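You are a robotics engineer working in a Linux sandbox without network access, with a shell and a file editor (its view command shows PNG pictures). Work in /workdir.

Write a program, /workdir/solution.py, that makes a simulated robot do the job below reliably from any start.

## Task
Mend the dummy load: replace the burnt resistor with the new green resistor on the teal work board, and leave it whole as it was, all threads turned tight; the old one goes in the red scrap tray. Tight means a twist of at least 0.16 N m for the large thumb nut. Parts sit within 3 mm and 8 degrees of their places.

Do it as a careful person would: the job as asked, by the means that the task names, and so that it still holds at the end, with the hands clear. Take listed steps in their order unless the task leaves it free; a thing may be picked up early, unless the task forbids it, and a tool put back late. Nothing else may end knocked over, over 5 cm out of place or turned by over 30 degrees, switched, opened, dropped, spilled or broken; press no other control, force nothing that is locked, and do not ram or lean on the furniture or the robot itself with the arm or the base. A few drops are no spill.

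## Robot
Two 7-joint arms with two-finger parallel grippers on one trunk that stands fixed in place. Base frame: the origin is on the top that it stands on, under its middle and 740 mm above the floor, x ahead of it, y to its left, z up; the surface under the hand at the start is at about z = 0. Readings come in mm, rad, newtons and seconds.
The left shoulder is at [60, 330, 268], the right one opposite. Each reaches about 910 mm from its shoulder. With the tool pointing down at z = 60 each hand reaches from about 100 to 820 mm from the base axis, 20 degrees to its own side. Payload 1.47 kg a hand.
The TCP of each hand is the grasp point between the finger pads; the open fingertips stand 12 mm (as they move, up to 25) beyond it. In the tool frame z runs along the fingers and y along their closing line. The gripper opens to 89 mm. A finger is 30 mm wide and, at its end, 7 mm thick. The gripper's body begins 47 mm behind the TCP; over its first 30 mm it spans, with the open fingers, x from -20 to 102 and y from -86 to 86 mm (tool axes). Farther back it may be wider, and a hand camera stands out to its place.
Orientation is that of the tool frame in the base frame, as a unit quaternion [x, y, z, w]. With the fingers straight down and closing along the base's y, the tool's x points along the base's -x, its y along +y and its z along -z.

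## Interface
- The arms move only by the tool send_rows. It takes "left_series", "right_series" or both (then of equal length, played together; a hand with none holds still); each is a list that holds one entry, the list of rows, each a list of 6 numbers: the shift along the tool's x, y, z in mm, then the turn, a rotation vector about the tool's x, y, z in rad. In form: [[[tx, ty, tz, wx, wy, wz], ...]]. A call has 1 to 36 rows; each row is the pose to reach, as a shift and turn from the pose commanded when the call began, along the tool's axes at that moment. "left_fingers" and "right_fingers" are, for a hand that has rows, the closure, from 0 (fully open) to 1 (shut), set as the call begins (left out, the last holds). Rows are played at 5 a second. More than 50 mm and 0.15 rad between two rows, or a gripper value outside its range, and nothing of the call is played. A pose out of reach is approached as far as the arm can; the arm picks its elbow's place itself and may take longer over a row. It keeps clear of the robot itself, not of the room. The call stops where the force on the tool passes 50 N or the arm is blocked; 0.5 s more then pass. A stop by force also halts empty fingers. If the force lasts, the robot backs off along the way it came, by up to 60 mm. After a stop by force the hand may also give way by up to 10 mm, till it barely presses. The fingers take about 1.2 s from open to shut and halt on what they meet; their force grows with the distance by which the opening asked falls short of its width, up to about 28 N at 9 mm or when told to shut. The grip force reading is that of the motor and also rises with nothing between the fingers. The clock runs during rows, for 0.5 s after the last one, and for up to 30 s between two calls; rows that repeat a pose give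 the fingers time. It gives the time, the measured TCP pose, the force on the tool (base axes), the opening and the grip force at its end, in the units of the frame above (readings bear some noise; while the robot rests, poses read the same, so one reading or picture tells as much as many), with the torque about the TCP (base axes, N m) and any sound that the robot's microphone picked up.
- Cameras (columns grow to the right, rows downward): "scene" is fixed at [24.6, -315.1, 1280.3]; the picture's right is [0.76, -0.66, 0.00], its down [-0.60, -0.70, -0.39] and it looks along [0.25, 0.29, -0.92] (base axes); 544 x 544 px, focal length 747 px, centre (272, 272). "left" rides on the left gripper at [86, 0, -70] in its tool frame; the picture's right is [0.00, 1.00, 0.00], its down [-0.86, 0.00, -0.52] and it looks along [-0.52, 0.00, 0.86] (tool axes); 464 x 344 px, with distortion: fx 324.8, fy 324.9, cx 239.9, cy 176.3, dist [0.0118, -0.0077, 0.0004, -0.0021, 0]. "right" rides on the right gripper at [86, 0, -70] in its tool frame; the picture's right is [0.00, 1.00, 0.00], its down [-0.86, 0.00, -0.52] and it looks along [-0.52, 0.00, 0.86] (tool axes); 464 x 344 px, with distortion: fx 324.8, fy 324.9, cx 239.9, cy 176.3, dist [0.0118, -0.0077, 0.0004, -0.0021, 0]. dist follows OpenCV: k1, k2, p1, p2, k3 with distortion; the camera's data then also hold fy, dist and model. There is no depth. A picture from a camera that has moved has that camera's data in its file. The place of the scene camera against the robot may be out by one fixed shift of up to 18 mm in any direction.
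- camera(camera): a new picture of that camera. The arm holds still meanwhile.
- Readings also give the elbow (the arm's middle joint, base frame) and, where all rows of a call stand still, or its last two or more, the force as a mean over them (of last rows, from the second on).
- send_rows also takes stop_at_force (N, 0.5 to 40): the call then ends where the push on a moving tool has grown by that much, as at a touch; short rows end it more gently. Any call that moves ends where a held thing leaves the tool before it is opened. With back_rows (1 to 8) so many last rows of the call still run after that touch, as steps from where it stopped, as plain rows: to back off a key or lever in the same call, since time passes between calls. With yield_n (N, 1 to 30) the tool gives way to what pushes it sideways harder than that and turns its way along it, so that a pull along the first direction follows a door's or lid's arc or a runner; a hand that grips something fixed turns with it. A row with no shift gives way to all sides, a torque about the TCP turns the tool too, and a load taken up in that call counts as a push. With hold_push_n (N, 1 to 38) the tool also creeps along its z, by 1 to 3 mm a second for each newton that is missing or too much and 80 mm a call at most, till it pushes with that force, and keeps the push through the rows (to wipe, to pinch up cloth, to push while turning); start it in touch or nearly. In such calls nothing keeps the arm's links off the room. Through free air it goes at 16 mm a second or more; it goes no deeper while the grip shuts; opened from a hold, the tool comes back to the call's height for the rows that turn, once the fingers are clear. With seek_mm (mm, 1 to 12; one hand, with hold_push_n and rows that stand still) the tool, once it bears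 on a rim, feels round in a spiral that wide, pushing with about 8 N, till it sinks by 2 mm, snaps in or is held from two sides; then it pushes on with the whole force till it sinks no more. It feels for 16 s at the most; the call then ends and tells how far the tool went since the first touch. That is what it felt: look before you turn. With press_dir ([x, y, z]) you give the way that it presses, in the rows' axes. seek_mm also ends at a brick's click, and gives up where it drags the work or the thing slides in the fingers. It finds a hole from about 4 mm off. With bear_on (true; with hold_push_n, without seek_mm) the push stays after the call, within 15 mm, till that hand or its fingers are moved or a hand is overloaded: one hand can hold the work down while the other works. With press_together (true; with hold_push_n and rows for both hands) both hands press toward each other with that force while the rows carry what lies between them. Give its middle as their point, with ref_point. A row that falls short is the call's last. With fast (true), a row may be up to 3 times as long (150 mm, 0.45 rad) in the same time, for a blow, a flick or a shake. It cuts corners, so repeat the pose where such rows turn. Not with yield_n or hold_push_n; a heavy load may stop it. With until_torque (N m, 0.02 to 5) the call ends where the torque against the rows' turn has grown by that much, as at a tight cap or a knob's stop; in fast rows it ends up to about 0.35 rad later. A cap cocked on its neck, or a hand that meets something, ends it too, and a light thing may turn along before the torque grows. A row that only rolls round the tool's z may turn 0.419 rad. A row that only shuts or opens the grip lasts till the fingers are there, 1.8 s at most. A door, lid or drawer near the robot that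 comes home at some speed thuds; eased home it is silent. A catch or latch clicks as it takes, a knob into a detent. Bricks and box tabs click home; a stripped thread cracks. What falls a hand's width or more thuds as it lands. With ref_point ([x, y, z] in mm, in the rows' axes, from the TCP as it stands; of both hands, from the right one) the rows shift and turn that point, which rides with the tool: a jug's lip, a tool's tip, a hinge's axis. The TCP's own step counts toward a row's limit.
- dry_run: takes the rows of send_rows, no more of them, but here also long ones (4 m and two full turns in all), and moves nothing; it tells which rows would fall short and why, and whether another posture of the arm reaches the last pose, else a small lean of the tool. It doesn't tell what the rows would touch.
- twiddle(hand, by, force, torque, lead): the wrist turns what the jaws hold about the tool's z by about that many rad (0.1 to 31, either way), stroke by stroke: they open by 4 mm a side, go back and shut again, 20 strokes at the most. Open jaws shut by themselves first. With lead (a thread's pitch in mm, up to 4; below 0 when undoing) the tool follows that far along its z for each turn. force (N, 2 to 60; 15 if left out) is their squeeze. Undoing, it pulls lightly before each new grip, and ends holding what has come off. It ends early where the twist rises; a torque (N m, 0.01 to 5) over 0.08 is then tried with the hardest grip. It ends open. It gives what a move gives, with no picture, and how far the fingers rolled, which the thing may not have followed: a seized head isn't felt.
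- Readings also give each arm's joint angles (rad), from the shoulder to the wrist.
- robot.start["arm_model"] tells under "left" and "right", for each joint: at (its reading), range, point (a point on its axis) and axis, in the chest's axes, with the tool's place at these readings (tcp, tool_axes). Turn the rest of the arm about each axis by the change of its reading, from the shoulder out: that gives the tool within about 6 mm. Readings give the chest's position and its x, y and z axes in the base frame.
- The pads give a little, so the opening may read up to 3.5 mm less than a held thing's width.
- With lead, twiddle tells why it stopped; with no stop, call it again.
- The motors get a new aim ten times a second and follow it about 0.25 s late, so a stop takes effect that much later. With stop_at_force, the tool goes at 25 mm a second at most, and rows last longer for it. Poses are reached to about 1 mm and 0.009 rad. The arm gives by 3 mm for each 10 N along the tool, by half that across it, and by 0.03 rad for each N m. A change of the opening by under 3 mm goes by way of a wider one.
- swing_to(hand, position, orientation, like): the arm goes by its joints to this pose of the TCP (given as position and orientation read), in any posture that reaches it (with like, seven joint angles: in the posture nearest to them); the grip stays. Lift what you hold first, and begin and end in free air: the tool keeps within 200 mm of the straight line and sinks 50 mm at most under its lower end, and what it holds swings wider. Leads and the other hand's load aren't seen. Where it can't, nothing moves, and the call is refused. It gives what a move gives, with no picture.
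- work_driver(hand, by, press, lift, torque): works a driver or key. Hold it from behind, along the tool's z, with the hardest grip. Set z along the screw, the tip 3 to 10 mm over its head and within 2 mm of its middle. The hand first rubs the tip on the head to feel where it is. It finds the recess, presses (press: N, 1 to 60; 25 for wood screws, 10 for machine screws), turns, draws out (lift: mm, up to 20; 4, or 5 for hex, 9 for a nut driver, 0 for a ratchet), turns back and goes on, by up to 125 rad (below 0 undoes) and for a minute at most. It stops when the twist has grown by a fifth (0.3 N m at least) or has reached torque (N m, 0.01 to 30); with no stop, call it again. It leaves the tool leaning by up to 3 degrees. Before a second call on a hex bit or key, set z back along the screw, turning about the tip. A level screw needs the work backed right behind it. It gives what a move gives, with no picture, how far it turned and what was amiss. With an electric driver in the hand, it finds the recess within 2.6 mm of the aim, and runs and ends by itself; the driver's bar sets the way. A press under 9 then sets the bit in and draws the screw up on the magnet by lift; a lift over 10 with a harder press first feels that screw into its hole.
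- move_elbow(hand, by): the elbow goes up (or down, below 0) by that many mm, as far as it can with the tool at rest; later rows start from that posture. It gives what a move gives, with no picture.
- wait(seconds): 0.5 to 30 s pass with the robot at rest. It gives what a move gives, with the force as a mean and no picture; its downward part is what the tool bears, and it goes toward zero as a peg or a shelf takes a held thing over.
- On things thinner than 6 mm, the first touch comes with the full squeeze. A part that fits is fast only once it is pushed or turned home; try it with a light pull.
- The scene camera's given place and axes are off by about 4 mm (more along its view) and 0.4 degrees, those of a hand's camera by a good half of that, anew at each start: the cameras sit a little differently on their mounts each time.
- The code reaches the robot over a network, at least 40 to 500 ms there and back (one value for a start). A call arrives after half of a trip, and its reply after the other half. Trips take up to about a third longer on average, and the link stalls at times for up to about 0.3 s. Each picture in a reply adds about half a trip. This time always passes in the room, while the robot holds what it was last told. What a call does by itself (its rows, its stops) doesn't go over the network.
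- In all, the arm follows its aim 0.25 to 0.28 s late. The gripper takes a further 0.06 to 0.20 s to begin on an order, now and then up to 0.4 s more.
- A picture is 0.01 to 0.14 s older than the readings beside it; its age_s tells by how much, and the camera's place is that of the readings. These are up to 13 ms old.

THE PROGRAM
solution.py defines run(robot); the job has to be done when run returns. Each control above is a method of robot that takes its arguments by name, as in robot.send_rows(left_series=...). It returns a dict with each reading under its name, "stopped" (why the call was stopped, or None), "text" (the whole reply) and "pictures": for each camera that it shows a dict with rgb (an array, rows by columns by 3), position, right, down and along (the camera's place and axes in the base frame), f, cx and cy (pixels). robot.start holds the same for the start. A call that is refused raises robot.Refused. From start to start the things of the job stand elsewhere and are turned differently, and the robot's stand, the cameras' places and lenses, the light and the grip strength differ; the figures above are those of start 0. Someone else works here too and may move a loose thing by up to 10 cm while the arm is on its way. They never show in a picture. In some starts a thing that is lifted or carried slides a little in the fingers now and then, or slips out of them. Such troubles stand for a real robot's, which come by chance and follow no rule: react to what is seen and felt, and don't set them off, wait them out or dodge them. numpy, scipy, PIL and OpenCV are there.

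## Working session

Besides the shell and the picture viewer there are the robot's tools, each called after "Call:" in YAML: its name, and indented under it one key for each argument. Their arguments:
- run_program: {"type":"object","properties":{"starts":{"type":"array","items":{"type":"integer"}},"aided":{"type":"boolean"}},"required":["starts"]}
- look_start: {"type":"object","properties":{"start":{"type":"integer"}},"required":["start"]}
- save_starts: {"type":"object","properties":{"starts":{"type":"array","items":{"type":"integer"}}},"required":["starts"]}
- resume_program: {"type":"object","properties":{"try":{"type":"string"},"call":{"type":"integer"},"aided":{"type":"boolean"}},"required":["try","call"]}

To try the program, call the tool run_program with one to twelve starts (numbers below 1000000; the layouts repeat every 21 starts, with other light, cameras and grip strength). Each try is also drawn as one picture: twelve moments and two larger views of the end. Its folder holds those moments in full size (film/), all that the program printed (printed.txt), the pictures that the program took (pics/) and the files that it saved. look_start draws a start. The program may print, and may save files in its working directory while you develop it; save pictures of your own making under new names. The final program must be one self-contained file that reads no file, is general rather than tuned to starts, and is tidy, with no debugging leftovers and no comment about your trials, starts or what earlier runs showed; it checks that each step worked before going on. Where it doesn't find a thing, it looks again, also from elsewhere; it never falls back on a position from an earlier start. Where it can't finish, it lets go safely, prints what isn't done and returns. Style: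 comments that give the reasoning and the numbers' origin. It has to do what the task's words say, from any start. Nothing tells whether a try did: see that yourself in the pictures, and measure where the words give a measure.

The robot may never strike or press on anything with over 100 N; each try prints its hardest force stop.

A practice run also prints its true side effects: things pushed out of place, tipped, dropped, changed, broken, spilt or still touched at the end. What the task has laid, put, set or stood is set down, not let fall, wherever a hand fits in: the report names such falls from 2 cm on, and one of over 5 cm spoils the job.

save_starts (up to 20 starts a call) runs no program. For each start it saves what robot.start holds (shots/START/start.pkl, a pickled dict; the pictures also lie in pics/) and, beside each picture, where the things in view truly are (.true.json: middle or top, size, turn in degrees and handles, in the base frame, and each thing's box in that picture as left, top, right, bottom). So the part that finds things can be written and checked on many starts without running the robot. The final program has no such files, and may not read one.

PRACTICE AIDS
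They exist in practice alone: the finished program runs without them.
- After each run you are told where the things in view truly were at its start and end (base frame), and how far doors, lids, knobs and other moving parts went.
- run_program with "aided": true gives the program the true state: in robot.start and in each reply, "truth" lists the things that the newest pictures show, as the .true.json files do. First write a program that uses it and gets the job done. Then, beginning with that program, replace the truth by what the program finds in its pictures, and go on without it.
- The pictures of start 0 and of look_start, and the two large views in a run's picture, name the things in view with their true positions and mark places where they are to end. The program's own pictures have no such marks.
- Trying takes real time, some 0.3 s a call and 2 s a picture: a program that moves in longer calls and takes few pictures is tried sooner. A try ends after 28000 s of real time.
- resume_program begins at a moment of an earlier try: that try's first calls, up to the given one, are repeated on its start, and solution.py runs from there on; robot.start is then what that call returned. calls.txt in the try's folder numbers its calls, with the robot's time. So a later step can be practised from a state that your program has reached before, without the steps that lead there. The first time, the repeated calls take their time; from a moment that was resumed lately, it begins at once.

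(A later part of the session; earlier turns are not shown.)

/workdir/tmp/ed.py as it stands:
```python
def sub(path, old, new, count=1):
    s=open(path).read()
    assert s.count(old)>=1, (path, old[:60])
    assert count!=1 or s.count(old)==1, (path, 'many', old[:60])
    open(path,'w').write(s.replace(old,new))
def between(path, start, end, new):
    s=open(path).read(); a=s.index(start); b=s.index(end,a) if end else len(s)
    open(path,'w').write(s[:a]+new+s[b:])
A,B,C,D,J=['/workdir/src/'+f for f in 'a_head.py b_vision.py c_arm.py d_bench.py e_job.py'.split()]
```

View /workdir/tmp/m.png

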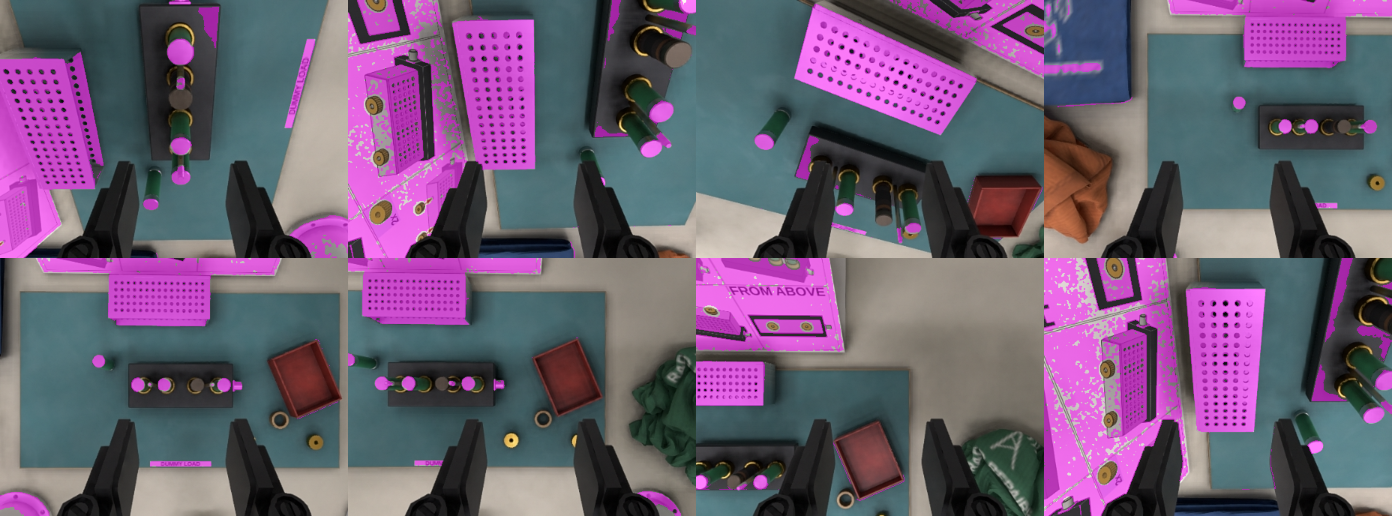

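```bash
cd /workdir; ls; md5sum solution.py; wc -l src/*.py; cat build.sh; cat ed.py
```

```text
build.sh
pics
runs
shots
solution.py
src
src_v1
src_v2
src_v3
src_v4
src_v5
src_v6
src_v7
src_v8
start0
tmp
4c29df3074f3bcbb3d68f90857a88ed1  solution.py
    87 src/a_head.py
   475 src/b_vision.py
   215 src/c_arm.py
   528 src/d_bench.py
   396 src/e_job.py
    47 src/x_drop.py
     9 src/x_dry.py
    31 src/x_leaf.py
    16 src/x_loose.py
    34 src/x_lost.py
    15 src/x_probe.py
    34 src/x_reach.py
    17 src/x_shift.py
    19 src/x_torque.py
    74 src/z_dev.py
  1997 total
#!/bin/bash
# build.sh [extra files in src]
cd /workdir/src; cat a_head.py b_vision.py c_arm.py d_bench.py e_job.py "$@" > ../solution.py; python3 -c "
import ast;ast.parse(open('/workdir/solution.py').read())" && wc -l ../solution.pycat: ed.py: No such file or directory
```

```bash
cd /workdir; cat src/e_job.py
```

```text
# ---------------------------------------------------------------------------------------------
# The job
# ---------------------------------------------------------------------------------------------

TRIES = 12
SLIDE = 20.0                 # a carried part may sink this far in the fingers
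LOW, HIGH = 85.0, 150.0      # its underside: just over the loose things, or well over the studs
STROKE = 2 * WRIST_SWING     # of the wrist, on a nut
STROKE_RISE = PITCH * STROKE / (2 * np.pi)
STROKE_OPENING = 36.0        # 5 mm on each side of a nut
TIGHT = 0.27                 # the 0.16 N m asked for, and three times the noise of the wrist's reading
# Sockets, holes and nuts have about 1 mm of play. After a miss the aim is moved round by this.
NUDGES = [(0, 0), (0, 0), (1.2, 0), (-1.2, 0), (0, 1.2), (0, -1.2), (1.5, 1.5), (-1.5, 1.5), (-1.5, -1.5), (1.5, -1.5)]


class Job:
    def __init__(self, robot):
        self.robot = robot
        self.arm = Arm(robot)
        self.bench = Bench(self.arm)
        self.held = None   # the part last gripped,
        self.grasp = None  # how it was taken,
        self.grip = None   # and its pose in the tool frame, for as long as it is carried

    def steps(self):
        bench = self.bench
        return [
            ("find the parts", self.look_round),
            ("take off the first nut", lambda: self.bring(bench.nuts[0], self.lay_down)),
            ("take off the second nut", lambda: self.bring(bench.nuts[1], self.lay_down)),
            ("take off the cover", self.take_off_cover),
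            ("take out the burnt resistor", self.take_out_burnt),
            ("plug in the new resistor", lambda: self.bring(bench.new, self.plug_in)),
            ("put the cover back", lambda: self.bring(bench.cover, self.put_cover_on)),
            ("screw on and tighten the first nut", lambda: self.bring(bench.nuts[0], self.screw_on)),
            ("screw on and tighten the second nut", lambda: self.bring(bench.nuts[1], self.screw_on)),
            ("check the closed load", self.check_load),
            ("leave the burnt resistor in the scrap tray", self.check_scrap),
        ]

    # Taking and putting

    def bring(self, part, put):
        """Pick the part up and put(part) it; after any setback find it again and start over."""
        bench = self.bench
        for _ in range(TRIES):
            try:
                if self.arm.held_width:  # it is askew or would not go in: take it and the load afresh
                    self.empty_hand()
                    bench.find(bench.load)
                self.arm.get_ready()  # rows let the elbow drift, which costs reach
                bench.find(part)
                if part is not bench.burnt or not bench.in_tray(part):
                    self.pick_up(part)
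                    put(part)
                return
            except Setback as setback:
                print(f"The {part.name}: {setback}. Trying again.")
        raise Trouble(f"the {part.name} did not get there in {TRIES} tries")

    def empty_hand(self):
        """Set down what is carried. A nut that is still on its thread is only let go."""
        if self.arm.held_width and self.grip:
            self.lay_down(self.held)
        elif self.arm.held_width:
            self.arm.open(STROKE_OPENING)

    def reach_for(self, part):
        """Bring the open fingers round the part, watching on the way down that it stays put."""
        arm, bench = self.arm, self.bench
        for _ in range(3):
            grasp = bench.in_reach(part.pose, bench.grasps(part))
            if grasp is None:
                raise Trouble(f"the {part.name} is out of reach")
            part.missed.append(grasp)
            arm.open(opening_for(grasp))
            arm.travel(at_height(part.pose.centre + grasp.offset, TRAVEL), grasp.yaw, grasp.pitch)
            # First stop: the fingertips 12 mm over its top.
            over = part.block()[2] + 12 + FINGER_REACH - (part.pose.centre + grasp.offset)[2]
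            for height in (over, 0):
                if arm.move(part.pose.centre + grasp.offset + height * UP, guard=6):
                    if height == 0 and bench.astray(part, part.pose):  # a finger is on what it leans on
                        arm.move(arm.position + 2 * UP)
                        return grasp
                    bench.take_stock(part)
                    break
                # One in a socket is placed by the load, and is hard to see among its neighbours.
                if not bench.in_socket(part) and not bench.stays(part):
                    break
            else:
                return grasp
            bench.find(part)
        raise Setback("the fingers could not get round it")

    def pick_up(self, part):
        arm, bench = self.arm, self.bench
        self.held, self.grasp, self.grip = part, self.reach_for(part), None
        if bench.stud_under(part, part.pose) is not None:
            self.unscrew(part)
        else:
            arm.shut()
        position, axes = arm.measured()
        self.grip = Pose(axes.T @ (part.pose.centre - position), axes.T @ self.grasp.axis)
        start = arm.position
        if arm.move(start + 25 * UP, guard=15):
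            arm.move(start, guard=4)
            arm.open(opening_for(self.grasp))
            raise Setback("it is caught on something")
        part.missed = []
        if part is bench.cover:
            bench.load.kind, bench.load.pose = OPEN_LOAD, Pose(bench.on_load(0, BASE_TOP), bench.load.pose.axis)
        if bench.astray(part, part.pose):
            raise Setback("it has to go back on the board first")
        squarely = -4.5 < arm.held_width - part.width < 2.5  # the pads may give by 3.5 mm
        if not (squarely and (part.kind.upright(part.pose.axis) or part is bench.burnt)):
            raise Setback("it has to be stood up first")

    def carry(self, part, place, yaw, pitch=0.0):
        """Take the part over that place, and no higher than need be, in case it slips.

        A fall onto the load would do the most harm, so the part comes to it and leaves it from the
        side, keeps 80 mm from its axis along its length, and is turned at the end further from it.
        """
        arm, load = self.arm, self.bench.load.pose
        ends = [at_height(arm.position, 0), at_height(place, 0)]
        near, far = sorted(ends, key=lambda end: gap(end, load.centre))
        way = [near, far]
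        if covers(load, BASE_SIZE, near) and not covers(load, BASE_SIZE, far):
            across = np.cross(UP, load.axis)
            aside = (far - near) @ across
            lane = np.copysign(80, aside) * across
            way[1:1] = [near + lane, far + lane - aside * across] if abs(aside) < 80 else [near + lane]
        way, meanwhile = (way[::-1], yaw) if far is ends[0] else (way, arm.yaw)
        room = self.bench.chart.room(self.bench.blocks(part))
        for aim in [*(np.r_[point, easy_yaw(meanwhile, point), 0] for point in way), np.r_[way[-1], yaw, pitch]]:
            height = LOW if self.passes_low(part, aim, room) else HIGH
            height += part.kind.stand + np.linalg.norm(self.grip.centre)
            arm.travel(at_height(arm.position, height), arm.yaw, arm.pitch)
            arm.travel(at_height(aim, height), *aim[3:])

    def passes_low(self, part, aim, room):
        """Whether the upright hand can take the part to that aim low down, with room for the fingers."""
        foot = footprint(part.kind, tool_axes(0) @ self.grip.axis)
        swept = [at_height(pose, LOW - SLIDE) + foot @ turn(pose[3] * UP).T
                 for pose in np.linspace(self.arm.aim(), aim, 24)]
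        return abs(self.arm.pitch) + abs(aim[4]) < 0.05 and room(np.vstack(swept)) > 20

    def measure_grip(self, part):
        """See how the part sits in the fingers now; it may have slid down in them."""
        view = self.arm.look()
        position, axes = view.tool
        centre, axis = position + axes @ self.grip.centre, axes @ self.grip.axis
        # Its colour shows the slide to a few mm; its edges settle the matter.
        slid = sorted((Pose(centre - slide * UP, axis) for slide in range(-9, 28, 3)),
                      key=lambda pose: -view.match(part.kind, pose))
        pose, support = max((fit(view, part.kind.outline, guess, (1, 1, 3), (0, 0, 1), axes, (6, 4, 3, 2, 2))
                             for guess in [Pose(centre, axis), *slid[:3]]), key=lambda result: result[1])
        if support < part.sure:
            raise Setback("it sits askew in the fingers")
        self.grip = Pose(axes.T @ (pose.centre - position), axes.T @ pose.axis)

    def tcp_for(self, centre):
        """Where the TCP must be for the held part's middle to be there."""
        return centre - tool_axes(self.arm.yaw, self.arm.pitch) @ self.grip.centre

    def touch_down(self, part, pose):
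        """Lower the part until it bears, and let go."""
        tcp = self.tcp_for(pose.centre)
        if not (self.arm.move(tcp + 10 * UP, guard=4) or self.arm.move(tcp - 15 * UP, step=3, guard=3)):
            raise Setback("there was nothing under it")
        self.release(part, pose)

    def release(self, part, pose):
        self.arm.open(self.arm.held_width + 14)  # much wider, and the fingers could wedge in the tray
        part.pose, self.grip = pose, None

    def lay_down(self, part):
        """Set the part on a free spot of the board, as near to upright as the hand can turn it."""
        bench = self.bench
        pose, yaw, pitch = bench.spot(part, self.grip)
        self.carry(part, pose.centre, yaw, pitch)
        self.touch_down(part, pose)
        bench.find(part)
        if bench.floor_under(part, part.pose.centre) != BOARD_TOP:
            raise Setback("it did not stay on the board")

    def insert(self, part, centre, yaw, depth, in_view=0.0):
        """Lower the part into its seat, whose rim it meets `depth` mm before it is home.

        From `in_view` mm over home upward, nothing stands between it and the camera.
        """
        arm = self.arm
        self.carry(part, centre, yaw)
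        self.measure_grip(part)
        for nudge in NUDGES:
            aim = centre + [*nudge, 0]
            arm.move(self.tcp_for(aim) + (max(depth, in_view) + 6) * UP, guard=6)
            self.measure_grip(part)
            tcp = self.tcp_for(aim)
            if not (arm.move(tcp + (depth + 4) * UP, guard=6) or arm.move(tcp - 6 * UP, step=2.5, guard=6.5)):
                break
            short = arm.measured()[0][2] - tcp[2]
            if abs(short) < 4:
                return
            if short < 0:
                break
            arm.move(arm.position + 5 * UP)
        raise Setback("it would not go home")

    # The steps

    def look_round(self):
        park_right_arm(self.robot)
        self.arm.get_ready()
        self.bench.survey(self.robot.start["pictures"]["scene"])

    def unscrew(self, nut):
        """Undo the nut between the open fingers, stroke by stroke, and end up holding it."""
        arm = self.arm
        for _ in range(14):  # the thread's six turns take nine strokes
            arm.roll(outward(nut.pose.centre) - WRIST_SWING - arm.yaw)
            arm.shut()
            arm.roll(STROKE, STROKE_RISE)
            nut.pose = Pose(nut.pose.centre + STROKE_RISE * UP, UP)
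            if nut.pose.centre[2] > NUT_LOOSE + 0.5 and self.lifts(nut):
                return
            arm.open(STROKE_OPENING)
        raise Setback("it does not come off its stud")

    def lifts(self, nut):
        """Whether a light pull lifts the nut. A thread holds back with over 2 N for each mm.

        Only the downward force counts: a free nut may rub on its stud just as hard sideways.
        """
        arm, start = self.arm, self.arm.position
        for height in (2, 4):
            arm.move(start + height * UP)
            if arm.reading["left_wrist_force"][2] < -3:
                arm.move(start)
                return False
        nut.pose = Pose(nut.pose.centre + height * UP, UP)
        return True

    def take_off_cover(self):
        bench = self.bench
        bench.find(bench.load)
        self.bring(bench.cover, self.lay_down)

    def take_out_burnt(self):
        bench = self.bench
        for _ in range(3):
            view = bench.find(bench.load)
            occupants = [bench.occupant(view, socket) for socket in SOCKETS]
            if occupants.count(RESISTOR) == len(SOCKETS) - 1 and BURNT in occupants:
                break
        else:
            raise Trouble("no single resistor in the load looks burnt")
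        bench.socket = SOCKETS[occupants.index(BURNT)]
        bench.burnt.pose = bench.seat(bench.socket)
        try:
            self.bring(bench.burnt, self.put_in_tray)
        except Trouble as trouble:  # lost scrap is no reason to leave the load open
            print(f"Left until the end: {trouble}.")
            self.empty_hand()
        if bench.occupant(bench.find(bench.load), bench.socket) is not None:
            raise Trouble("the burnt resistor's socket is not empty")

    def put_in_tray(self, part):
        bench, tray = self.bench, self.bench.tray
        self.carry(part, tray.pose.centre, bench.fixed_yaw(tray))
        for _ in range(TRIES):
            bench.find(tray)
            axis = tool_axes(bench.fixed_yaw(tray)) @ self.grip.axis
            centre = at_height(tray.pose.centre, TRAY_FLOOR + part.kind.height(axis))
            self.carry(part, centre, bench.fixed_yaw(tray))
            # A last look with the resistor's foot still well over the rim.
            if not self.arm.move(self.tcp_for(centre) + 45 * UP, guard=4) and bench.stays(tray):
                break
        else:
            raise Setback("the tray does not stay put")
        self.touch_down(part, Pose(centre, axis))
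        bench.find(tray)
        bench.find(part)
        if not bench.in_tray(part):
            raise Setback("it is not in the tray")

    def plug_in(self, part):
        bench = self.bench
        centre = bench.seat(bench.socket).centre
        yaw = nearest_yaw(heading(bench.load.pose.axis), centre)
        self.insert(part, centre, yaw, SOCKET_RIM - BASE_TOP, in_view=STUD_TIP - BASE_TOP)
        self.release(part, Pose(centre, UP))
        bench.find(part)
        if not bench.in_socket(part):
            raise Setback("it is not in its socket")

    def put_cover_on(self, cover):
        bench, load = self.bench, self.bench.load
        centre = at_height(load.pose.centre, COVER_TOP)
        # Its top is 2 mm thick and goes over the studs.
        self.insert(cover, centre, within_wrist(heading(load.pose.axis), centre), STUD_TIP - COVER_TOP + 2)
        self.release(cover, Pose(centre, load.pose.axis))
        bench.find(cover)
        if np.linalg.norm(cover.pose.centre - centre) > 2.5:
            raise Setback("it does not sit on the load")
        load.kind, load.pose = SHUT_LOAD, Pose(centre, load.pose.axis)

    def screw_on(self, nut):
        arm, bench = self.arm, self.bench
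        centre = bench.on_load(STUDS[bench.nuts.index(nut)], NUT_LOOSE)
        middle = outward(centre)
        self.insert(nut, centre, easy_yaw(arm.yaw, centre), STUD_TIP - (NUT_LOOSE - NUT.stand))
        # The stud holds it now. Grip it anew about the stud's axis and run it down.
        self.release(nut, Pose(centre, UP))
        arm.move(centre + nut.grip * UP)
        for _ in range(12):
            arm.roll(middle + WRIST_SWING - arm.yaw)
            arm.shut()
            sink = min(STROKE_RISE, arm.position[2] - NUT_HOME - nut.grip)
            snug = arm.roll(-STROKE, -sink, until_torque=0.1)  # running free it takes under 0.05
            arm.open(STROKE_OPENING)
            if snug:
                break
        else:
            raise Setback("its thread does not catch")
        nut.pose = Pose(at_height(centre, NUT_HOME), UP)
        for _ in range(4):
            arm.move(nut.pose.centre + nut.grip * UP, middle)
            arm.twiddle(by=6, torque=TIGHT, lead=PITCH)
            if self.bears_twist(nut):
                self.confirm_home(nut)
                return
        raise Setback("it does not get tight")

    def bears_twist(self, nut):
        """Turn on in small steps; returns whether the wrist has read a tight nut three times.

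        The fingers' jolts on the nut's eight flats can end a twiddle early, so its word is not
        enough. They ride over a tight nut, with a peak of twist just past each flat. The hand
        rests while it reads tight, for at about 0.5 N m the whole load begins to turn.
        """
        arm, steps, step = self.arm, 90, 0.035  # that is four flats
        arm.move(nut.pose.centre + nut.grip * UP, outward(nut.pose.centre) + steps * step / 2)
        arm.shut()
        tight, proofs = False, 0
        for _ in range(steps):
            arm.roll(0.0 if tight else -step)
            tight = arm.reading["left_wrist_torque"][2] > TIGHT
            proofs += tight
            if proofs == 3:
                break
        arm.open(STROKE_OPENING)
        return proofs == 3

    def confirm_home(self, nut):
        self.bench.find(nut)
        if self.bench.stud_under(nut, nut.pose) is None or nut.pose.centre[2] > NUT_HOME + 2.5:
            raise Setback("it is not down on the cover")

    def check_load(self):
        self.bench.find(self.bench.load)
        for nut in self.bench.nuts:
            self.confirm_home(nut)

    def check_scrap(self):
        self.bench.find(self.bench.tray)
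        self.bring(self.bench.burnt, self.put_in_tray)  # only a look, if it is still there

    def stand_clear(self):
        """Set down anything still held, and take the hand away to its own side."""
        for _ in range(2):
            with contextlib.suppress(Setback, Trouble, self.robot.Refused):
                self.empty_hand()
        with contextlib.suppress(Setback, self.robot.Refused):
            if self.arm.held_width:  # no better place: let go wherever it first bears
                self.arm.move(at_height(self.arm.position, FINGER_REACH), guard=3)
                self.release(self.held, self.held.pose)
            aside = SHOULDER + [250, 100, 60]
            self.arm.rise(aside[2])
            self.arm.travel(aside, outward(aside))


def run(robot):
    job = Job(robot)
    steps = job.steps()
    for number, (_, step) in enumerate(steps):
        try:
            step()
        except Exception as reason:  # whatever it is, the hand must not be left in the work
            print(f"Stopped: {reason}. Not done: " + "; ".join(name for name, _ in steps[number:]) + ".")
            break
    else:
        print("The dummy load is mended, and the burnt resistor is in the scrap tray.")
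    job.stand_clear()
```

```bash
cd /workdir; cat src/d_bench.py
```

```text
# ---------------------------------------------------------------------------------------------
# The bench: where the parts are, and where there is room
# ---------------------------------------------------------------------------------------------

NUT_HOME = COVER_TOP + NUT.stand          # height of a nut's middle when it is screwed down,
NUT_LOOSE = NUT_HOME + THREAD_LENGTH      # and when it only rests on the start of the thread
LOOKOUT = 450.0                           # from this height the camera sees the board's whole depth

FINGER_REACH = 25.0  # of the tips beyond the TCP, when the fingers are nearly shut
PAD = 18.0           # round parts are held this far beyond the TCP, so that the tips clear the board
CLEARANCE = 22.0     # the fingers open by this much more than what they take
STEP = np.pi / 12    # between the yaws, and between the pitches, that are considered
PITCHES = STEP * np.arange(-3, 5)  # they span over a quarter turn, enough to stand a fallen part up

# offset: of the TCP from the part's middle; width: of the part between the fingers; axis: the
# part's, toward the end that is to be its top; rights: whether it has room to right a fallen part.
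Grasp = namedtuple("Grasp", "offset yaw pitch width axis rights")


class Part:
    """A thing of the job. `sure` is the share of its outline that a close look must confirm.

    Upright, it is gripped across `width`, with the TCP `grip` mm above its pose's centre.
    """

    def __init__(self, name, kind, sure, width=0.0, grip=0.0):
        self.name, self.kind, self.sure, self.width, self.grip = name, kind, sure, width, grip
        self.opening = width + CLEARANCE
        self.pose = None  # as last seen
        self.missed = []  # grasps that did not work where it is now

    def block(self):
        """(pose, plan size, top) of a box round it."""
        kind, (centre, axis) = self.kind, self.pose
        top = centre[2] + (kind.height(-axis) if isinstance(kind, Round) else 0)
        return Pose(centre, level(heading(axis))), kind.plan(axis), top


def covers(pose, size, place):
    offset = (place - pose.centre) @ turn(heading(pose.axis) * UP)
    return bool(np.all(np.abs(offset[:2]) < np.array(size) / 2))


def spread(*spans):
    """Points that fill a box, at most 10 mm apart."""
    ticks = [np.linspace(low, high, int(np.ceil((high - low) / 10)) + 1) for low, high in spans]
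    return np.stack(np.meshgrid(*ticks), -1).reshape(-1, len(spans))


def footprint(kind, axis):
    """Points that fill a part's plan, about its middle."""
    length, width = kind.plan(axis)
    return spread((-length / 2, length / 2), (-width / 2, width / 2), (0, 0)) @ turn(heading(axis) * UP).T


@functools.cache
def hand_points(opening):
    """Points on the lower faces of the hand, in the tool frame."""
    finger = opening / 2
    boxes = [(-15, 15, finger + 8, FINGER_REACH, 4), (-15, 15, finger + 12, 4, -18),  # fingers
             (-17, 17, finger + 32, -18, -43),                                        # knuckles
             (-20, 102, 86, -43, -73), (-50, 102, 86, -73, -110),                     # body and camera
             (-55, 55, 55, -110, -215), (-112, 112, 60, -215, -290)]                  # wrist
    return np.vstack([spread(xs, (-side, side), zs) for back, front, side, low, high in boxes
                      for xs, zs in (((back, front), (low, low)), ((back, back), (high, low)),
                                     ((front, front), (high, low)))])


def opening_for(grasp):
    return min(grasp.width + CLEARANCE, FULL_OPENING)


def sight_line(place, eye):
    return np.linspace(place, eye, 15)[2:]


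def swing_limit(pitch):
    """Of the wrist. With the hand nearly flat, the forearm only stays well up near its middle."""
    return WRIST_SWING + 0.3 if pitch < 0.6 else 0.9


def underhang(part, grip, pitch):
    """How far the hand, at that pitch, reaches below the part that it holds."""
    axes = tool_axes(0, pitch)
    return -((hand_points(round(part.opening)) - grip.centre) @ axes[2]).min() - part.kind.height(axes @ grip.axis)


def set_downs(part, grip):
    """(flaw, pitch, tilt at rest) of the ways to set down a part that is held so, the best first.

    The pitch is chosen to leave it as near upright as may be, and near one of its rests.
    """
    if isinstance(part.kind, Oblong):
        return [(0.0, 0.0, 0.0)]
    ways, upright = [], np.arctan2(grip.axis[0], -grip.axis[2])
    for pitch in np.clip(PITCHES + wrap(24 * upright) / 24, PITCHES[0], PITCHES[-1]).round(2):
        axis, fall = tool_axes(0, pitch) @ grip.axis, max(0, underhang(part, grip, pitch))
        rest = tilt_of(part.kind.settled(axis))
        if fall < 8:
            ways.append((30 * rest + 20 * abs(tilt_of(axis) - rest) + fall + 2 * abs(pitch), pitch, rest))
    return sorted(ways)


class Bench:
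    """Finds the parts with the hand camera and keeps track of them."""

    def __init__(self, arm):
        self.arm = arm
        self.load = Part("dummy load", SHUT_LOAD, sure=0.45)
        self.tray = Part("scrap tray", TRAY, sure=0.35)
        self.cover = Part("cover", COVER, sure=0.55, width=46, grip=1)
        self.nuts = [Part(f"{which} nut", NUT, sure=0.5, width=25, grip=18) for which in ("first", "second")]
        self.new = Part("new resistor", RESISTOR, sure=0.45, width=19, grip=35)
        self.burnt = Part("burnt resistor", BURNT, sure=0.55, width=19, grip=35)
        self.socket = None  # the burnt resistor's, as an offset along the load
        self.chart = None

    # Places on the load

    def on_load(self, offset, z):
        return at_height(self.load.pose.centre + offset * self.load.pose.axis, z)

    def seat(self, socket):
        return Pose(self.on_load(socket, BASE_TOP + RESISTOR.stand), UP)

    def in_socket(self, part):
        return (part in (self.new, self.burnt) and self.socket is not None and part.pose is not None
                and np.linalg.norm(part.pose.centre - self.seat(self.socket).centre) < 6)

    def in_tray(self, part):
        """Standing or lying in it. If the tray slopes off the board, it may topple onto the rim."""
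        on_rim = not part.kind.upright(part.pose.axis) and part.block()[2] > self.tray.block()[2] + 8
        return self.floor_under(part, part.pose.centre) == TRAY_FLOOR and not on_rim

    def stud_under(self, part, pose):
        """The stud that the part must be on at this pose, if any."""
        on_top = part in self.nuts and pose.centre[2] > COVER_TOP and pose.axis[2] > 0.9
        return next((stud for stud in STUDS if on_top and gap(self.on_load(stud, 0), pose.centre) < 10), None)

    def occupant(self, view, socket):
        """RESISTOR, BURNT or None: a good one shows its green side, the burnt one a brown cap."""
        seat = self.seat(socket)
        if view.match(RESISTOR, seat) > 0.45:
            return RESISTOR
        cap = arc(seat.centre + RESISTOR.stand * UP, UP, level(0), 5.0, 12)[0]
        return BURNT if view.has("brown", cap).mean() > 0.5 else None

    # The first look round

    def survey(self, scene):
        """Chart the board, find the load, the tray and the new resistor, and calibrate."""
        middle = self.board_in(scene)
        for _ in range(3):
            views = [self.arm.look_down(eye) for eye in self.lookouts(middle)[:3]]
            board = np.vstack([view.tint[teal(view.tint)] for view in views])
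            if not len(board):
                middle = self.board_in(self.arm.robot.camera(camera="scene")["pictures"]["scene"])
                continue
            self.arm.board_tint = np.median(board, 0)
            for view in views:
                view.board_tint = self.arm.board_tint
            self.chart = Chart(views, middle)
            if gap(self.chart.middle, middle) < 60:
                break
            middle = self.chart.middle
        if self.chart is None:
            raise Trouble("the teal board is not in sight")
        self.pick_out(self.load, views)
        self.calibrate(views)
        self.chart.explain(self.load.pose, np.add(BASE_SIZE, (2 * PLUG, 0)))
        for part in (self.tray, self.new):
            self.pick_out(part, views)
            self.chart.explain(*part.block()[:2])

    def board_in(self, scene):
        """The board's middle by the scene camera, which is good to some cm; else below the hand."""
        view = View(scene, np.array(scene["position"], float),
                    np.array([scene["right"], scene["down"], scene["along"]], float).T)
        mask = cv2.morphologyEx(teal(view.tint).astype(np.uint8), cv2.MORPH_OPEN, np.ones((5, 5), np.uint8))
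        if np.count_nonzero(mask) < 1000:
            return at_height(self.arm.position, BOARD_TOP)
        points = view.on_level(np.argwhere(mask)[:, ::-1], BOARD_TOP)
        return np.percentile(points, [2, 98], axis=0).mean(0)  # the arms hide some of it

    @staticmethod
    def lookouts(middle):
        """Camera places; the first three see past the fingers to every spot on the board."""
        shifts = [(-20, 150), (-20, 0), (-20, -150), (120, -230), (120, 0), (120, 230), (-90, 80), (-90, -200)]
        return [at_height(middle[:2] + shift, LOOKOUT) for shift in shifts]

    def pick_out(self, part, views):
        found = [entry for view in views for entry in self.candidates(part, view)]
        if found:
            self.note(part, max(found, key=lambda entry: entry[0])[1])
        else:
            self.find(part)

    def calibrate(self, views):
        """See both nuts from far, near and four sides: that fixes camera and load to 0.4 mm."""
        for _ in range(2):
            views = views + [self.arm.look_down(self.on_load(0, STUD_TIP + 200))]
            for yaw in np.linspace(1, -1, 4) * WRIST_SWING:
                self.arm.move(self.on_load(0, 175), outward(self.load.pose.centre) + yaw, 0.0)
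                views.append(self.arm.look())
            marks = []
            for view in views:
                for guess in sightings(view, NUT, [COVER_TOP]):
                    stud = self.stud_under(self.nuts[0], guess)
                    if stud is not None:
                        pose, support = fit(view, NUT.outline, guess, (3, 3, 0))
                        if support > 0.6:
                            marks.append((view, STUDS.index(stud), view.project(pose.centre)))
            if len(marks) >= 9:
                break
            views = []
            self.find(self.load)
        else:
            raise Trouble("the two thumb nuts are not to be seen on the load")
        spots = self.arm.calibrate(marks, np.array([self.on_load(stud, NUT_HOME) for stud in STUDS]))
        self.load.pose = Pose(at_height(spots.mean(0), COVER_TOP), unit(spots[1] - spots[0]))
        self.cover.pose = self.load.pose
        for nut, spot in zip(self.nuts, spots):
            nut.pose = Pose(spot, UP)

    # Finding a part

    def floor_under(self, part, place):
        """Height of what would bear the part there; None among the clutter beside the board."""
        if part is self.tray:
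            return BOARD_TOP
        if part is not self.load:
            if part is not self.cover and covers(self.cover.pose, COVER.size, place):
                return self.cover.pose.centre[2]
            if covers(self.load.pose, BASE_SIZE, place):
                return BASE_TOP
            if covers(self.tray.pose, TRAY.size, place):
                return TRAY_FLOOR
        cell = self.chart.cell(place)
        return BOARD_TOP if self.chart.board[cell] else None if self.chart.clutter[cell] else 0.0

    def astray(self, part, pose):
        """Off the board. There it may lean on something, so its tilt and height are not sure."""
        return not self.floor_under(part, pose.centre)

    def twins(self, part):
        """Middles of the things that look just like the part."""
        if part in self.nuts:
            return [nut.pose.centre for nut in self.nuts if nut is not part and nut.pose]
        if part is self.new and self.socket is not None:
            return [self.seat(socket).centre for socket in SOCKETS if socket != self.socket]
        return []

    def candidates(self, part, view, guesses=()):
        """(score, pose, support) for each place where the view may show the part, best first."""
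        def is_twin(place):
            sight = unit(place - view.eye)
            return any(np.linalg.norm(np.cross(twin - view.eye, sight)) < 12 for twin in self.twins(part))

        def may_rest(place, floor):
            round_about = place + 8 * np.array([level(quarter * np.pi / 2) for quarter in range(4)])
            return any(self.floor_under(part, spot) == floor for spot in round_about) and not is_twin(place)

        kind = part.kind
        floors = {0.0, BOARD_TOP, TRAY_FLOOR, BASE_TOP, self.cover.pose.centre[2] if self.cover.pose else 0.0}
        guesses = [*guesses, *sightings(view, kind, floors, may_rest)[:8]]
        fits = [fit(view, kind.outline, guess, (4, 4, 0), (0, 0, 12 if isinstance(kind, Round) else 3))
                for guess in guesses]
        if part.width and not any(support >= part.sure for _, support in fits):  # it may be propped up
            fits += [fit(view, kind.outline, guess, (4, 4, 8), (8, 8, 8), reaches=(12, 8, 6, 4, 3, 2, 2))
                     for guess in guesses[:4]]
        found = []
        for pose, support in fits:
            match = view.match(kind, pose)
            in_view = view.shows(view.project(pose.centre), margin=15)
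            if in_view and match > max(0.45, part.sure) and not is_twin(pose.centre):
                # Of poses that fit alike, the likelier is upright and rests on what is under it.
                upright = abs(pose.axis[2]) > 0.999
                borne = (round(pose.centre[2] - kind.height(pose.axis)) == self.floor_under(part, pose.centre)
                         and pose.axis @ kind.settled(pose.axis) > 0.999)
                # A nut on its head fits both ways up about as well; an upright one half as well inverted.
                inverted = not kind.reversible and pose.axis[2] < -0.999
                found.append((match * support * (1 + 0.15 * upright + 0.3 * borne + 0.6 * inverted), pose, support))
        return sorted(found, key=lambda entry: -entry[0])

    def note(self, part, pose):
        """Keep the pose. A thing that looks the same both ways round keeps its sense."""
        if part.kind.reversible:
            sense = part.pose.axis if part.pose else level(outward(pose.centre)) + 2 * UP
            pose = Pose(pose.centre, pose.axis * (1 if pose.axis @ sense >= 0 else -1))
        if part is self.load and part.kind is SHUT_LOAD:
            self.cover.pose = pose
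            if part.pose and max(gap(pose.centre + stud * pose.axis, self.on_load(stud, 0)) for stud in STUDS) < 2:
                return  # within the cover's play on its studs: the load itself has not moved
        riders = [(nut, self.stud_under(nut, nut.pose)) for nut in self.nuts if part is self.load and nut.pose]
        part.pose = pose
        for nut, stud in riders:
            if stud is not None:
                nut.pose = Pose(self.on_load(stud, nut.pose.centre[2]), UP)

    def recognise(self, part, view):
        """Update the part's pose from a close look, if that shows it beyond doubt."""
        guesses = [part.pose]
        stud = self.stud_under(part, part.pose)
        if stud is not None:
            guesses = [Pose(self.on_load(stud, z), UP) for z in (NUT_HOME, NUT_LOOSE)]
        found = self.candidates(part, view, guesses)
        if not found or found[0][2] < part.sure:
            return False
        pose = found[0][1]
        stud = self.stud_under(part, pose)
        if stud is not None:  # its height is where the line of sight to it passes the stud
            sight, axis = pose.centre - view.eye, self.on_load(stud, 0)
            share = (axis - view.eye)[:2] @ sight[:2] / (sight[:2] @ sight[:2])
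            pose = Pose(at_height(axis, np.clip(view.eye[2] + share * sight[2], NUT_HOME, NUT_LOOSE)), UP)
        self.note(part, pose)
        return True

    def stays(self, part):
        """Whether a new look shows the part where it was, as far as other things let it be seen."""
        before, view = part.pose, self.arm.look()
        if not self.recognise(part, view):
            hidden = self.chart.room(self.blocks(part))(sight_line(before.centre, view.eye)) < 5
            return hidden or view.match(part.kind, before) > 0.35
        if self.astray(part, before) and gap(part.pose.centre, before.centre) < 8:  # still between the fingers
            part.pose = before
        swing = np.linalg.norm(part.pose.axis - before.axis) * max(part.kind.plan(before.axis)) / 2
        return max(np.linalg.norm(part.pose.centre - before.centre), swing) < 4

    def confirm(self, part):
        """Look at the part from right above it, if need be from two sides. Returns the view of it."""
        arm, misses = self.arm, 0
        for _ in range(4):
            before = part.pose.centre
            yaw = self.view_yaw(part)
            if misses:
                yaw -= np.copysign(2.0, yaw - outward(before))
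            over = at_height(before, max(TRAVEL, arm.position[2]) if arm.held_width else TRAVEL)
            arm.travel(over + 20 * (part is self.cover) * level(yaw), yaw)  # so that both its ends show
            view = arm.look()
            if not self.recognise(part, view):
                misses += 1
                if misses == 2:
                    break
            elif gap(before, part.pose.centre) < 15:
                if self.stud_under(part, part.pose) is not None:
                    self.follow_stud(part, view)
                return view
        return None

    def follow_stud(self, nut, view):
        """Place a nut on its stud by a second view: twisting it may turn the load about the other stud."""
        arm, stud = self.arm, self.stud_under(nut, nut.pose)
        arm.move(yaw=arm.yaw - np.copysign(WRIST_SWING, arm.yaw - outward(nut.pose.centre)))
        normals, levels = [], []
        for view in (view, arm.look()):
            seen = [pose.centre for _, pose, support in self.candidates(nut, view, [nut.pose])
                    if support >= nut.sure and self.stud_under(nut, pose) == stud]
            if not seen:
                return
            normals.append(np.cross(np.eye(3), unit(seen[0] - view.eye)))  # of planes through its line of sight
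            levels.append(normals[-1] @ view.eye)
        place = np.linalg.lstsq(np.vstack(normals), np.hstack(levels), rcond=None)[0]
        nut.pose = Pose(at_height(place, np.clip(place[2], NUT_HOME, NUT_LOOSE)), UP)
        place = at_height(place, self.load.pose.centre[2])
        axis = unit(stud * (place - self.on_load(-stud, place[2])))
        self.load.pose = Pose(place - stud * axis, axis)

    def find(self, part):
        """Look where the part was, then at the load, then all over. Returns the view of it."""
        if part.pose and not self.in_socket(part):
            stud, view = self.stud_under(part, part.pose), self.confirm(part)
            if view and stud in (None, self.stud_under(part, part.pose)):
                return view
        last = part.pose
        if isinstance(part.kind, Round):  # it may be in the load, or have been moved with it
            view = self.find(self.load)
            if self.socket is not None and self.occupant(view, self.socket) is part.kind:
                part.pose = self.seat(self.socket)
                return view
        nearby = [at_height(last.centre, 330)] if last else []
        for eye in nearby + self.lookouts(self.chart.middle):
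            tried = []
            for _, pose, _ in self.candidates(part, self.arm.look_down(eye)):
                in_range = 140 < gap(pose.centre, SHOULDER) < 720
                if in_range and len(tried) < 3 and all(gap(pose.centre, place) > 30 for place in tried):
                    tried.append(pose.centre)
                    self.note(part, pose)
                    if view := self.confirm(part):
                        return view
                    part.pose = last
        raise Trouble(f"the {part.name} is nowhere to be seen")

    def take_stock(self, part):
        """Look again at the loose things round the part: one may have been moved into the way."""
        for other in (self.tray, self.cover, self.new, *self.nuts):
            if other is not part and not self.in_socket(other) and gap(other.pose.centre, part.pose.centre) < 300:
                with contextlib.suppress(Trouble):
                    self.find(other)

    # Room for the hand

    def blocks(self, but):
        """The known things but one, as (pose, plan size, top)."""
        def post(offset, width, top):
            return Pose(self.on_load(offset, top), self.load.pose.axis), (width, width), top

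        tray, load, loose = self.tray.pose, self.load.pose, (self.new, self.burnt, self.cover, *self.nuts)
        return [self.tray.block(), (tray, np.subtract(TRAY.size, 12), TRAY_FLOOR),
                (load, np.add(BASE_SIZE, (2 * PLUG, 0)), BASE_TOP),
                *(post(socket, 27, SOCKET_RIM) for socket in SOCKETS),
                *(post(socket, 19, BASE_TOP + RESISTOR.length) for socket in SOCKETS if socket != self.socket),
                *(part.block() for part in loose if part.pose and part is not but),
                *(post(stud, 7, STUD_TIP) for stud in STUDS)]

    def fixed_yaw(self, part):
        """The yaw for a part that leaves no choice, else None."""
        centre, axis = part.pose
        if part is self.cover:
            return within_wrist(heading(axis), centre)
        if part is self.tray or self.in_socket(part):  # in the load the fingers only fit across the row
            return nearest_yaw(heading(axis if part is self.tray else self.load.pose.axis), centre)
        return outward(centre) if self.stud_under(part, part.pose) is not None else None

    def view_yaw(self, part):
        if part is self.load:  # from its side, where its resistors do not hide each other
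            return nearest_yaw(heading(part.pose.axis) + np.pi / 2, part.pose.centre)
        grasps = self.grasps(part)
        return (self.in_reach(part.pose, grasps[:12]) or grasps[0]).yaw

    def holds(self, part, pose):
        """(grasp, flaw) for each way to take a loose round part, whatever stands round it."""
        kind, (centre, axis) = part.kind, pose
        pitches, ends = PITCHES, [axis, -axis] if kind.reversible else [axis]
        if kind.upright(axis):
            pitches, ends = [0.0], [UP]
        yaws = within_wrist(heading(axis) + STEP * np.arange(24), centre)
        for yaw, pitch, end, aside in itertools.product(yaws, pitches, ends, (0, -10, 10)):
            swing, axes = abs(yaw - outward(centre)), tool_axes(yaw, pitch)
            # The fingers close on its flanks or on its ends, and either way they may be a little askew.
            slant = np.arcsin(min(1, abs(end @ axes[:, 1])))
            endwise, askew = slant > np.pi / 4, min(slant, np.pi / 2 - slant)
            if swing > swing_limit(pitch) or askew > min(0.55, 18 / kind.length):
                continue
            grip = Pose([aside, 0, PAD] - (0 if endwise else part.grip - PAD) * end @ axes, end @ axes)
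            lift = max(0, underhang(part, grip, pitch) + 2)  # that keeps the hand 2 mm off the floor
            if lift > 7:
                continue
            grip = Pose(grip.centre + lift * -UP @ axes, grip.axis)
            across = grip.axis[[0, 2, 1]]
            flaw = 1.5 * lift + 1.2 * abs(aside) + 3 * swing + 4 * abs(pitch) + 20 * askew + 5 * endwise
            chores, _, rest = set_downs(part, grip)[0]
            grasp = Grasp(-axes @ grip.centre, yaw, pitch, kind.height(across) + kind.height(-across), end,
                          rights=rest < min(map(tilt_of, ends)) - 0.3)
            yield grasp, flaw + chores * (endwise or part is not self.burnt)  # scrap need not stand

    def grasps(self, part, pose=None):
        """The ways to take the part, best first: clear of other things, and with it in sight."""
        if pose is None:
            pose, yaw = part.pose, self.fixed_yaw(part)
            if yaw is not None:
                return [Grasp(part.grip * UP, yaw, 0.0, part.width, pose.axis if part is self.cover else UP, False)]
        room, rated = self.chart.room(self.blocks(part), self.astray(part, pose)), []
        for grasp, flaw in self.holds(part, pose):
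            tcp, axes = pose.centre + grasp.offset, tool_axes(grasp.yaw, grasp.pitch)
            hand = room(tcp + hand_points(round(opening_for(grasp))) @ axes.T)
            sight = room(sight_line(pose.centre, tcp + axes @ CAMERA_PLACE))
            missed = sum(abs(grasp.yaw - old.yaw) + abs(grasp.pitch - old.pitch) < 0.5 for old in part.missed)
            cramped = 15 * (4 - hand) if hand < 4 else 0  # from the first cell on, that outweighs all else
            merit = min(hand, 20) - cramped + 0.5 * np.clip(sight, -5, 15) - flaw - 20 * missed
            rated.append((merit, grasp._replace(rights=grasp.rights and not cramped)))
        return [grasp for _, grasp in sorted(rated, key=lambda entry: -entry[0])]

    def in_reach(self, pose, grasps):
        return next((grasp for grasp in grasps
                     if self.arm.reaches(pose.centre + grasp.offset, grasp.yaw, grasp.pitch)), None)

    def spots(self, part, grip, pitch):
        """(pose, yaw) for each spot to lay the part at, the roomiest and handiest first.

        grip is its pose in the tool frame, and pitch the hand's when it lets go.
        """
        kind, axes, blocks = part.kind, tool_axes(0, pitch), self.blocks(part)
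        axis = kind.settled(axes @ grip.axis)
        if part in self.nuts and self.socket is None and kind.upright(axis):  # keep the cover its room
            for pose, _ in self.spots(self.cover, Pose(self.cover.grip * UP, level(0)), 0.0)[:1]:
                blocks.append((pose, COVER.size, pose.centre[2]))
        room = self.chart.room(blocks)

        # All as seen from the board under the part's middle, at yaw 0.
        middle = (BOARD_TOP + kind.height(axis)) * UP
        points = np.vstack([hand_points(round(part.opening)), sight_line(grip.centre, CAMERA_PLACE)])
        hand = middle + (points - grip.centre) @ axes.T
        foot = footprint(kind, axis) + 0.5 * UP

        places, spots = self.chart.places, []
        places = places[(gap(places, SHOULDER) > 280) & (gap(places, SHOULDER) < 660)]
        for yaw in heading(self.load.pose.axis) + np.pi / 4 * np.arange(8):
            swing = np.abs(wrap(yaw - heading((places - SHOULDER).T)))
            wrist = gap(places - WRIST_BACK * np.sin(pitch) * level(yaw), SHOULDER)
            handy = (swing < swing_limit(pitch)) & (wrist > WRIST_RANGE[0]) & (wrist < WRIST_RANGE[1])
            near = places[handy]
            for_hand, for_foot = (room(near[:, None] + shape @ turn(yaw * UP).T) for shape in (hand, foot))
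            # Well away from the other things it neither hides them nor is in the way of taking them.
            merit = (np.minimum(for_hand, 25) + 0.4 * np.minimum(for_foot, 60) - 2 * swing[handy]
                     - 0.03 * gap(near, self.load.pose.centre) - 0.3 * np.maximum(gap(near, SHOULDER) - 570, 0))
            fits = np.minimum(for_hand, for_foot) > 3
            spots += [(score, Pose(place + middle, turn(yaw * UP) @ axis), within_wrist(yaw, place))
                      for score, place in zip(merit[fits], near[fits])]
        # Spots next to a better one are left out: if that will not do, neither will they.
        distinct = {}
        for _, pose, yaw in sorted(spots, key=lambda spot: -spot[0]):
            distinct.setdefault((*pose.centre[:2] // 48, round(yaw, 1)), (pose, yaw))
        return list(distinct.values())

    def spot(self, part, grip):
        """(pose, yaw, pitch) for setting the part down: upright, or else where it can be righted."""
        def can_right(pose):
            return self.in_reach(pose, [grasp for grasp in self.grasps(part, pose) if grasp.rights][:3])

        for _, pitch, rest in set_downs(part, grip):
            spots = self.spots(part, grip, pitch)
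            promising = (spot for spot in spots if rest and can_right(spot[0]))
            for pose, yaw in itertools.chain(promising, spots):
                if self.arm.reaches(pose.centre - tool_axes(yaw, pitch) @ grip.centre, yaw, pitch):
                    return pose, yaw, pitch
        raise Trouble(f"there is no free spot in reach for the {part.name}")
```

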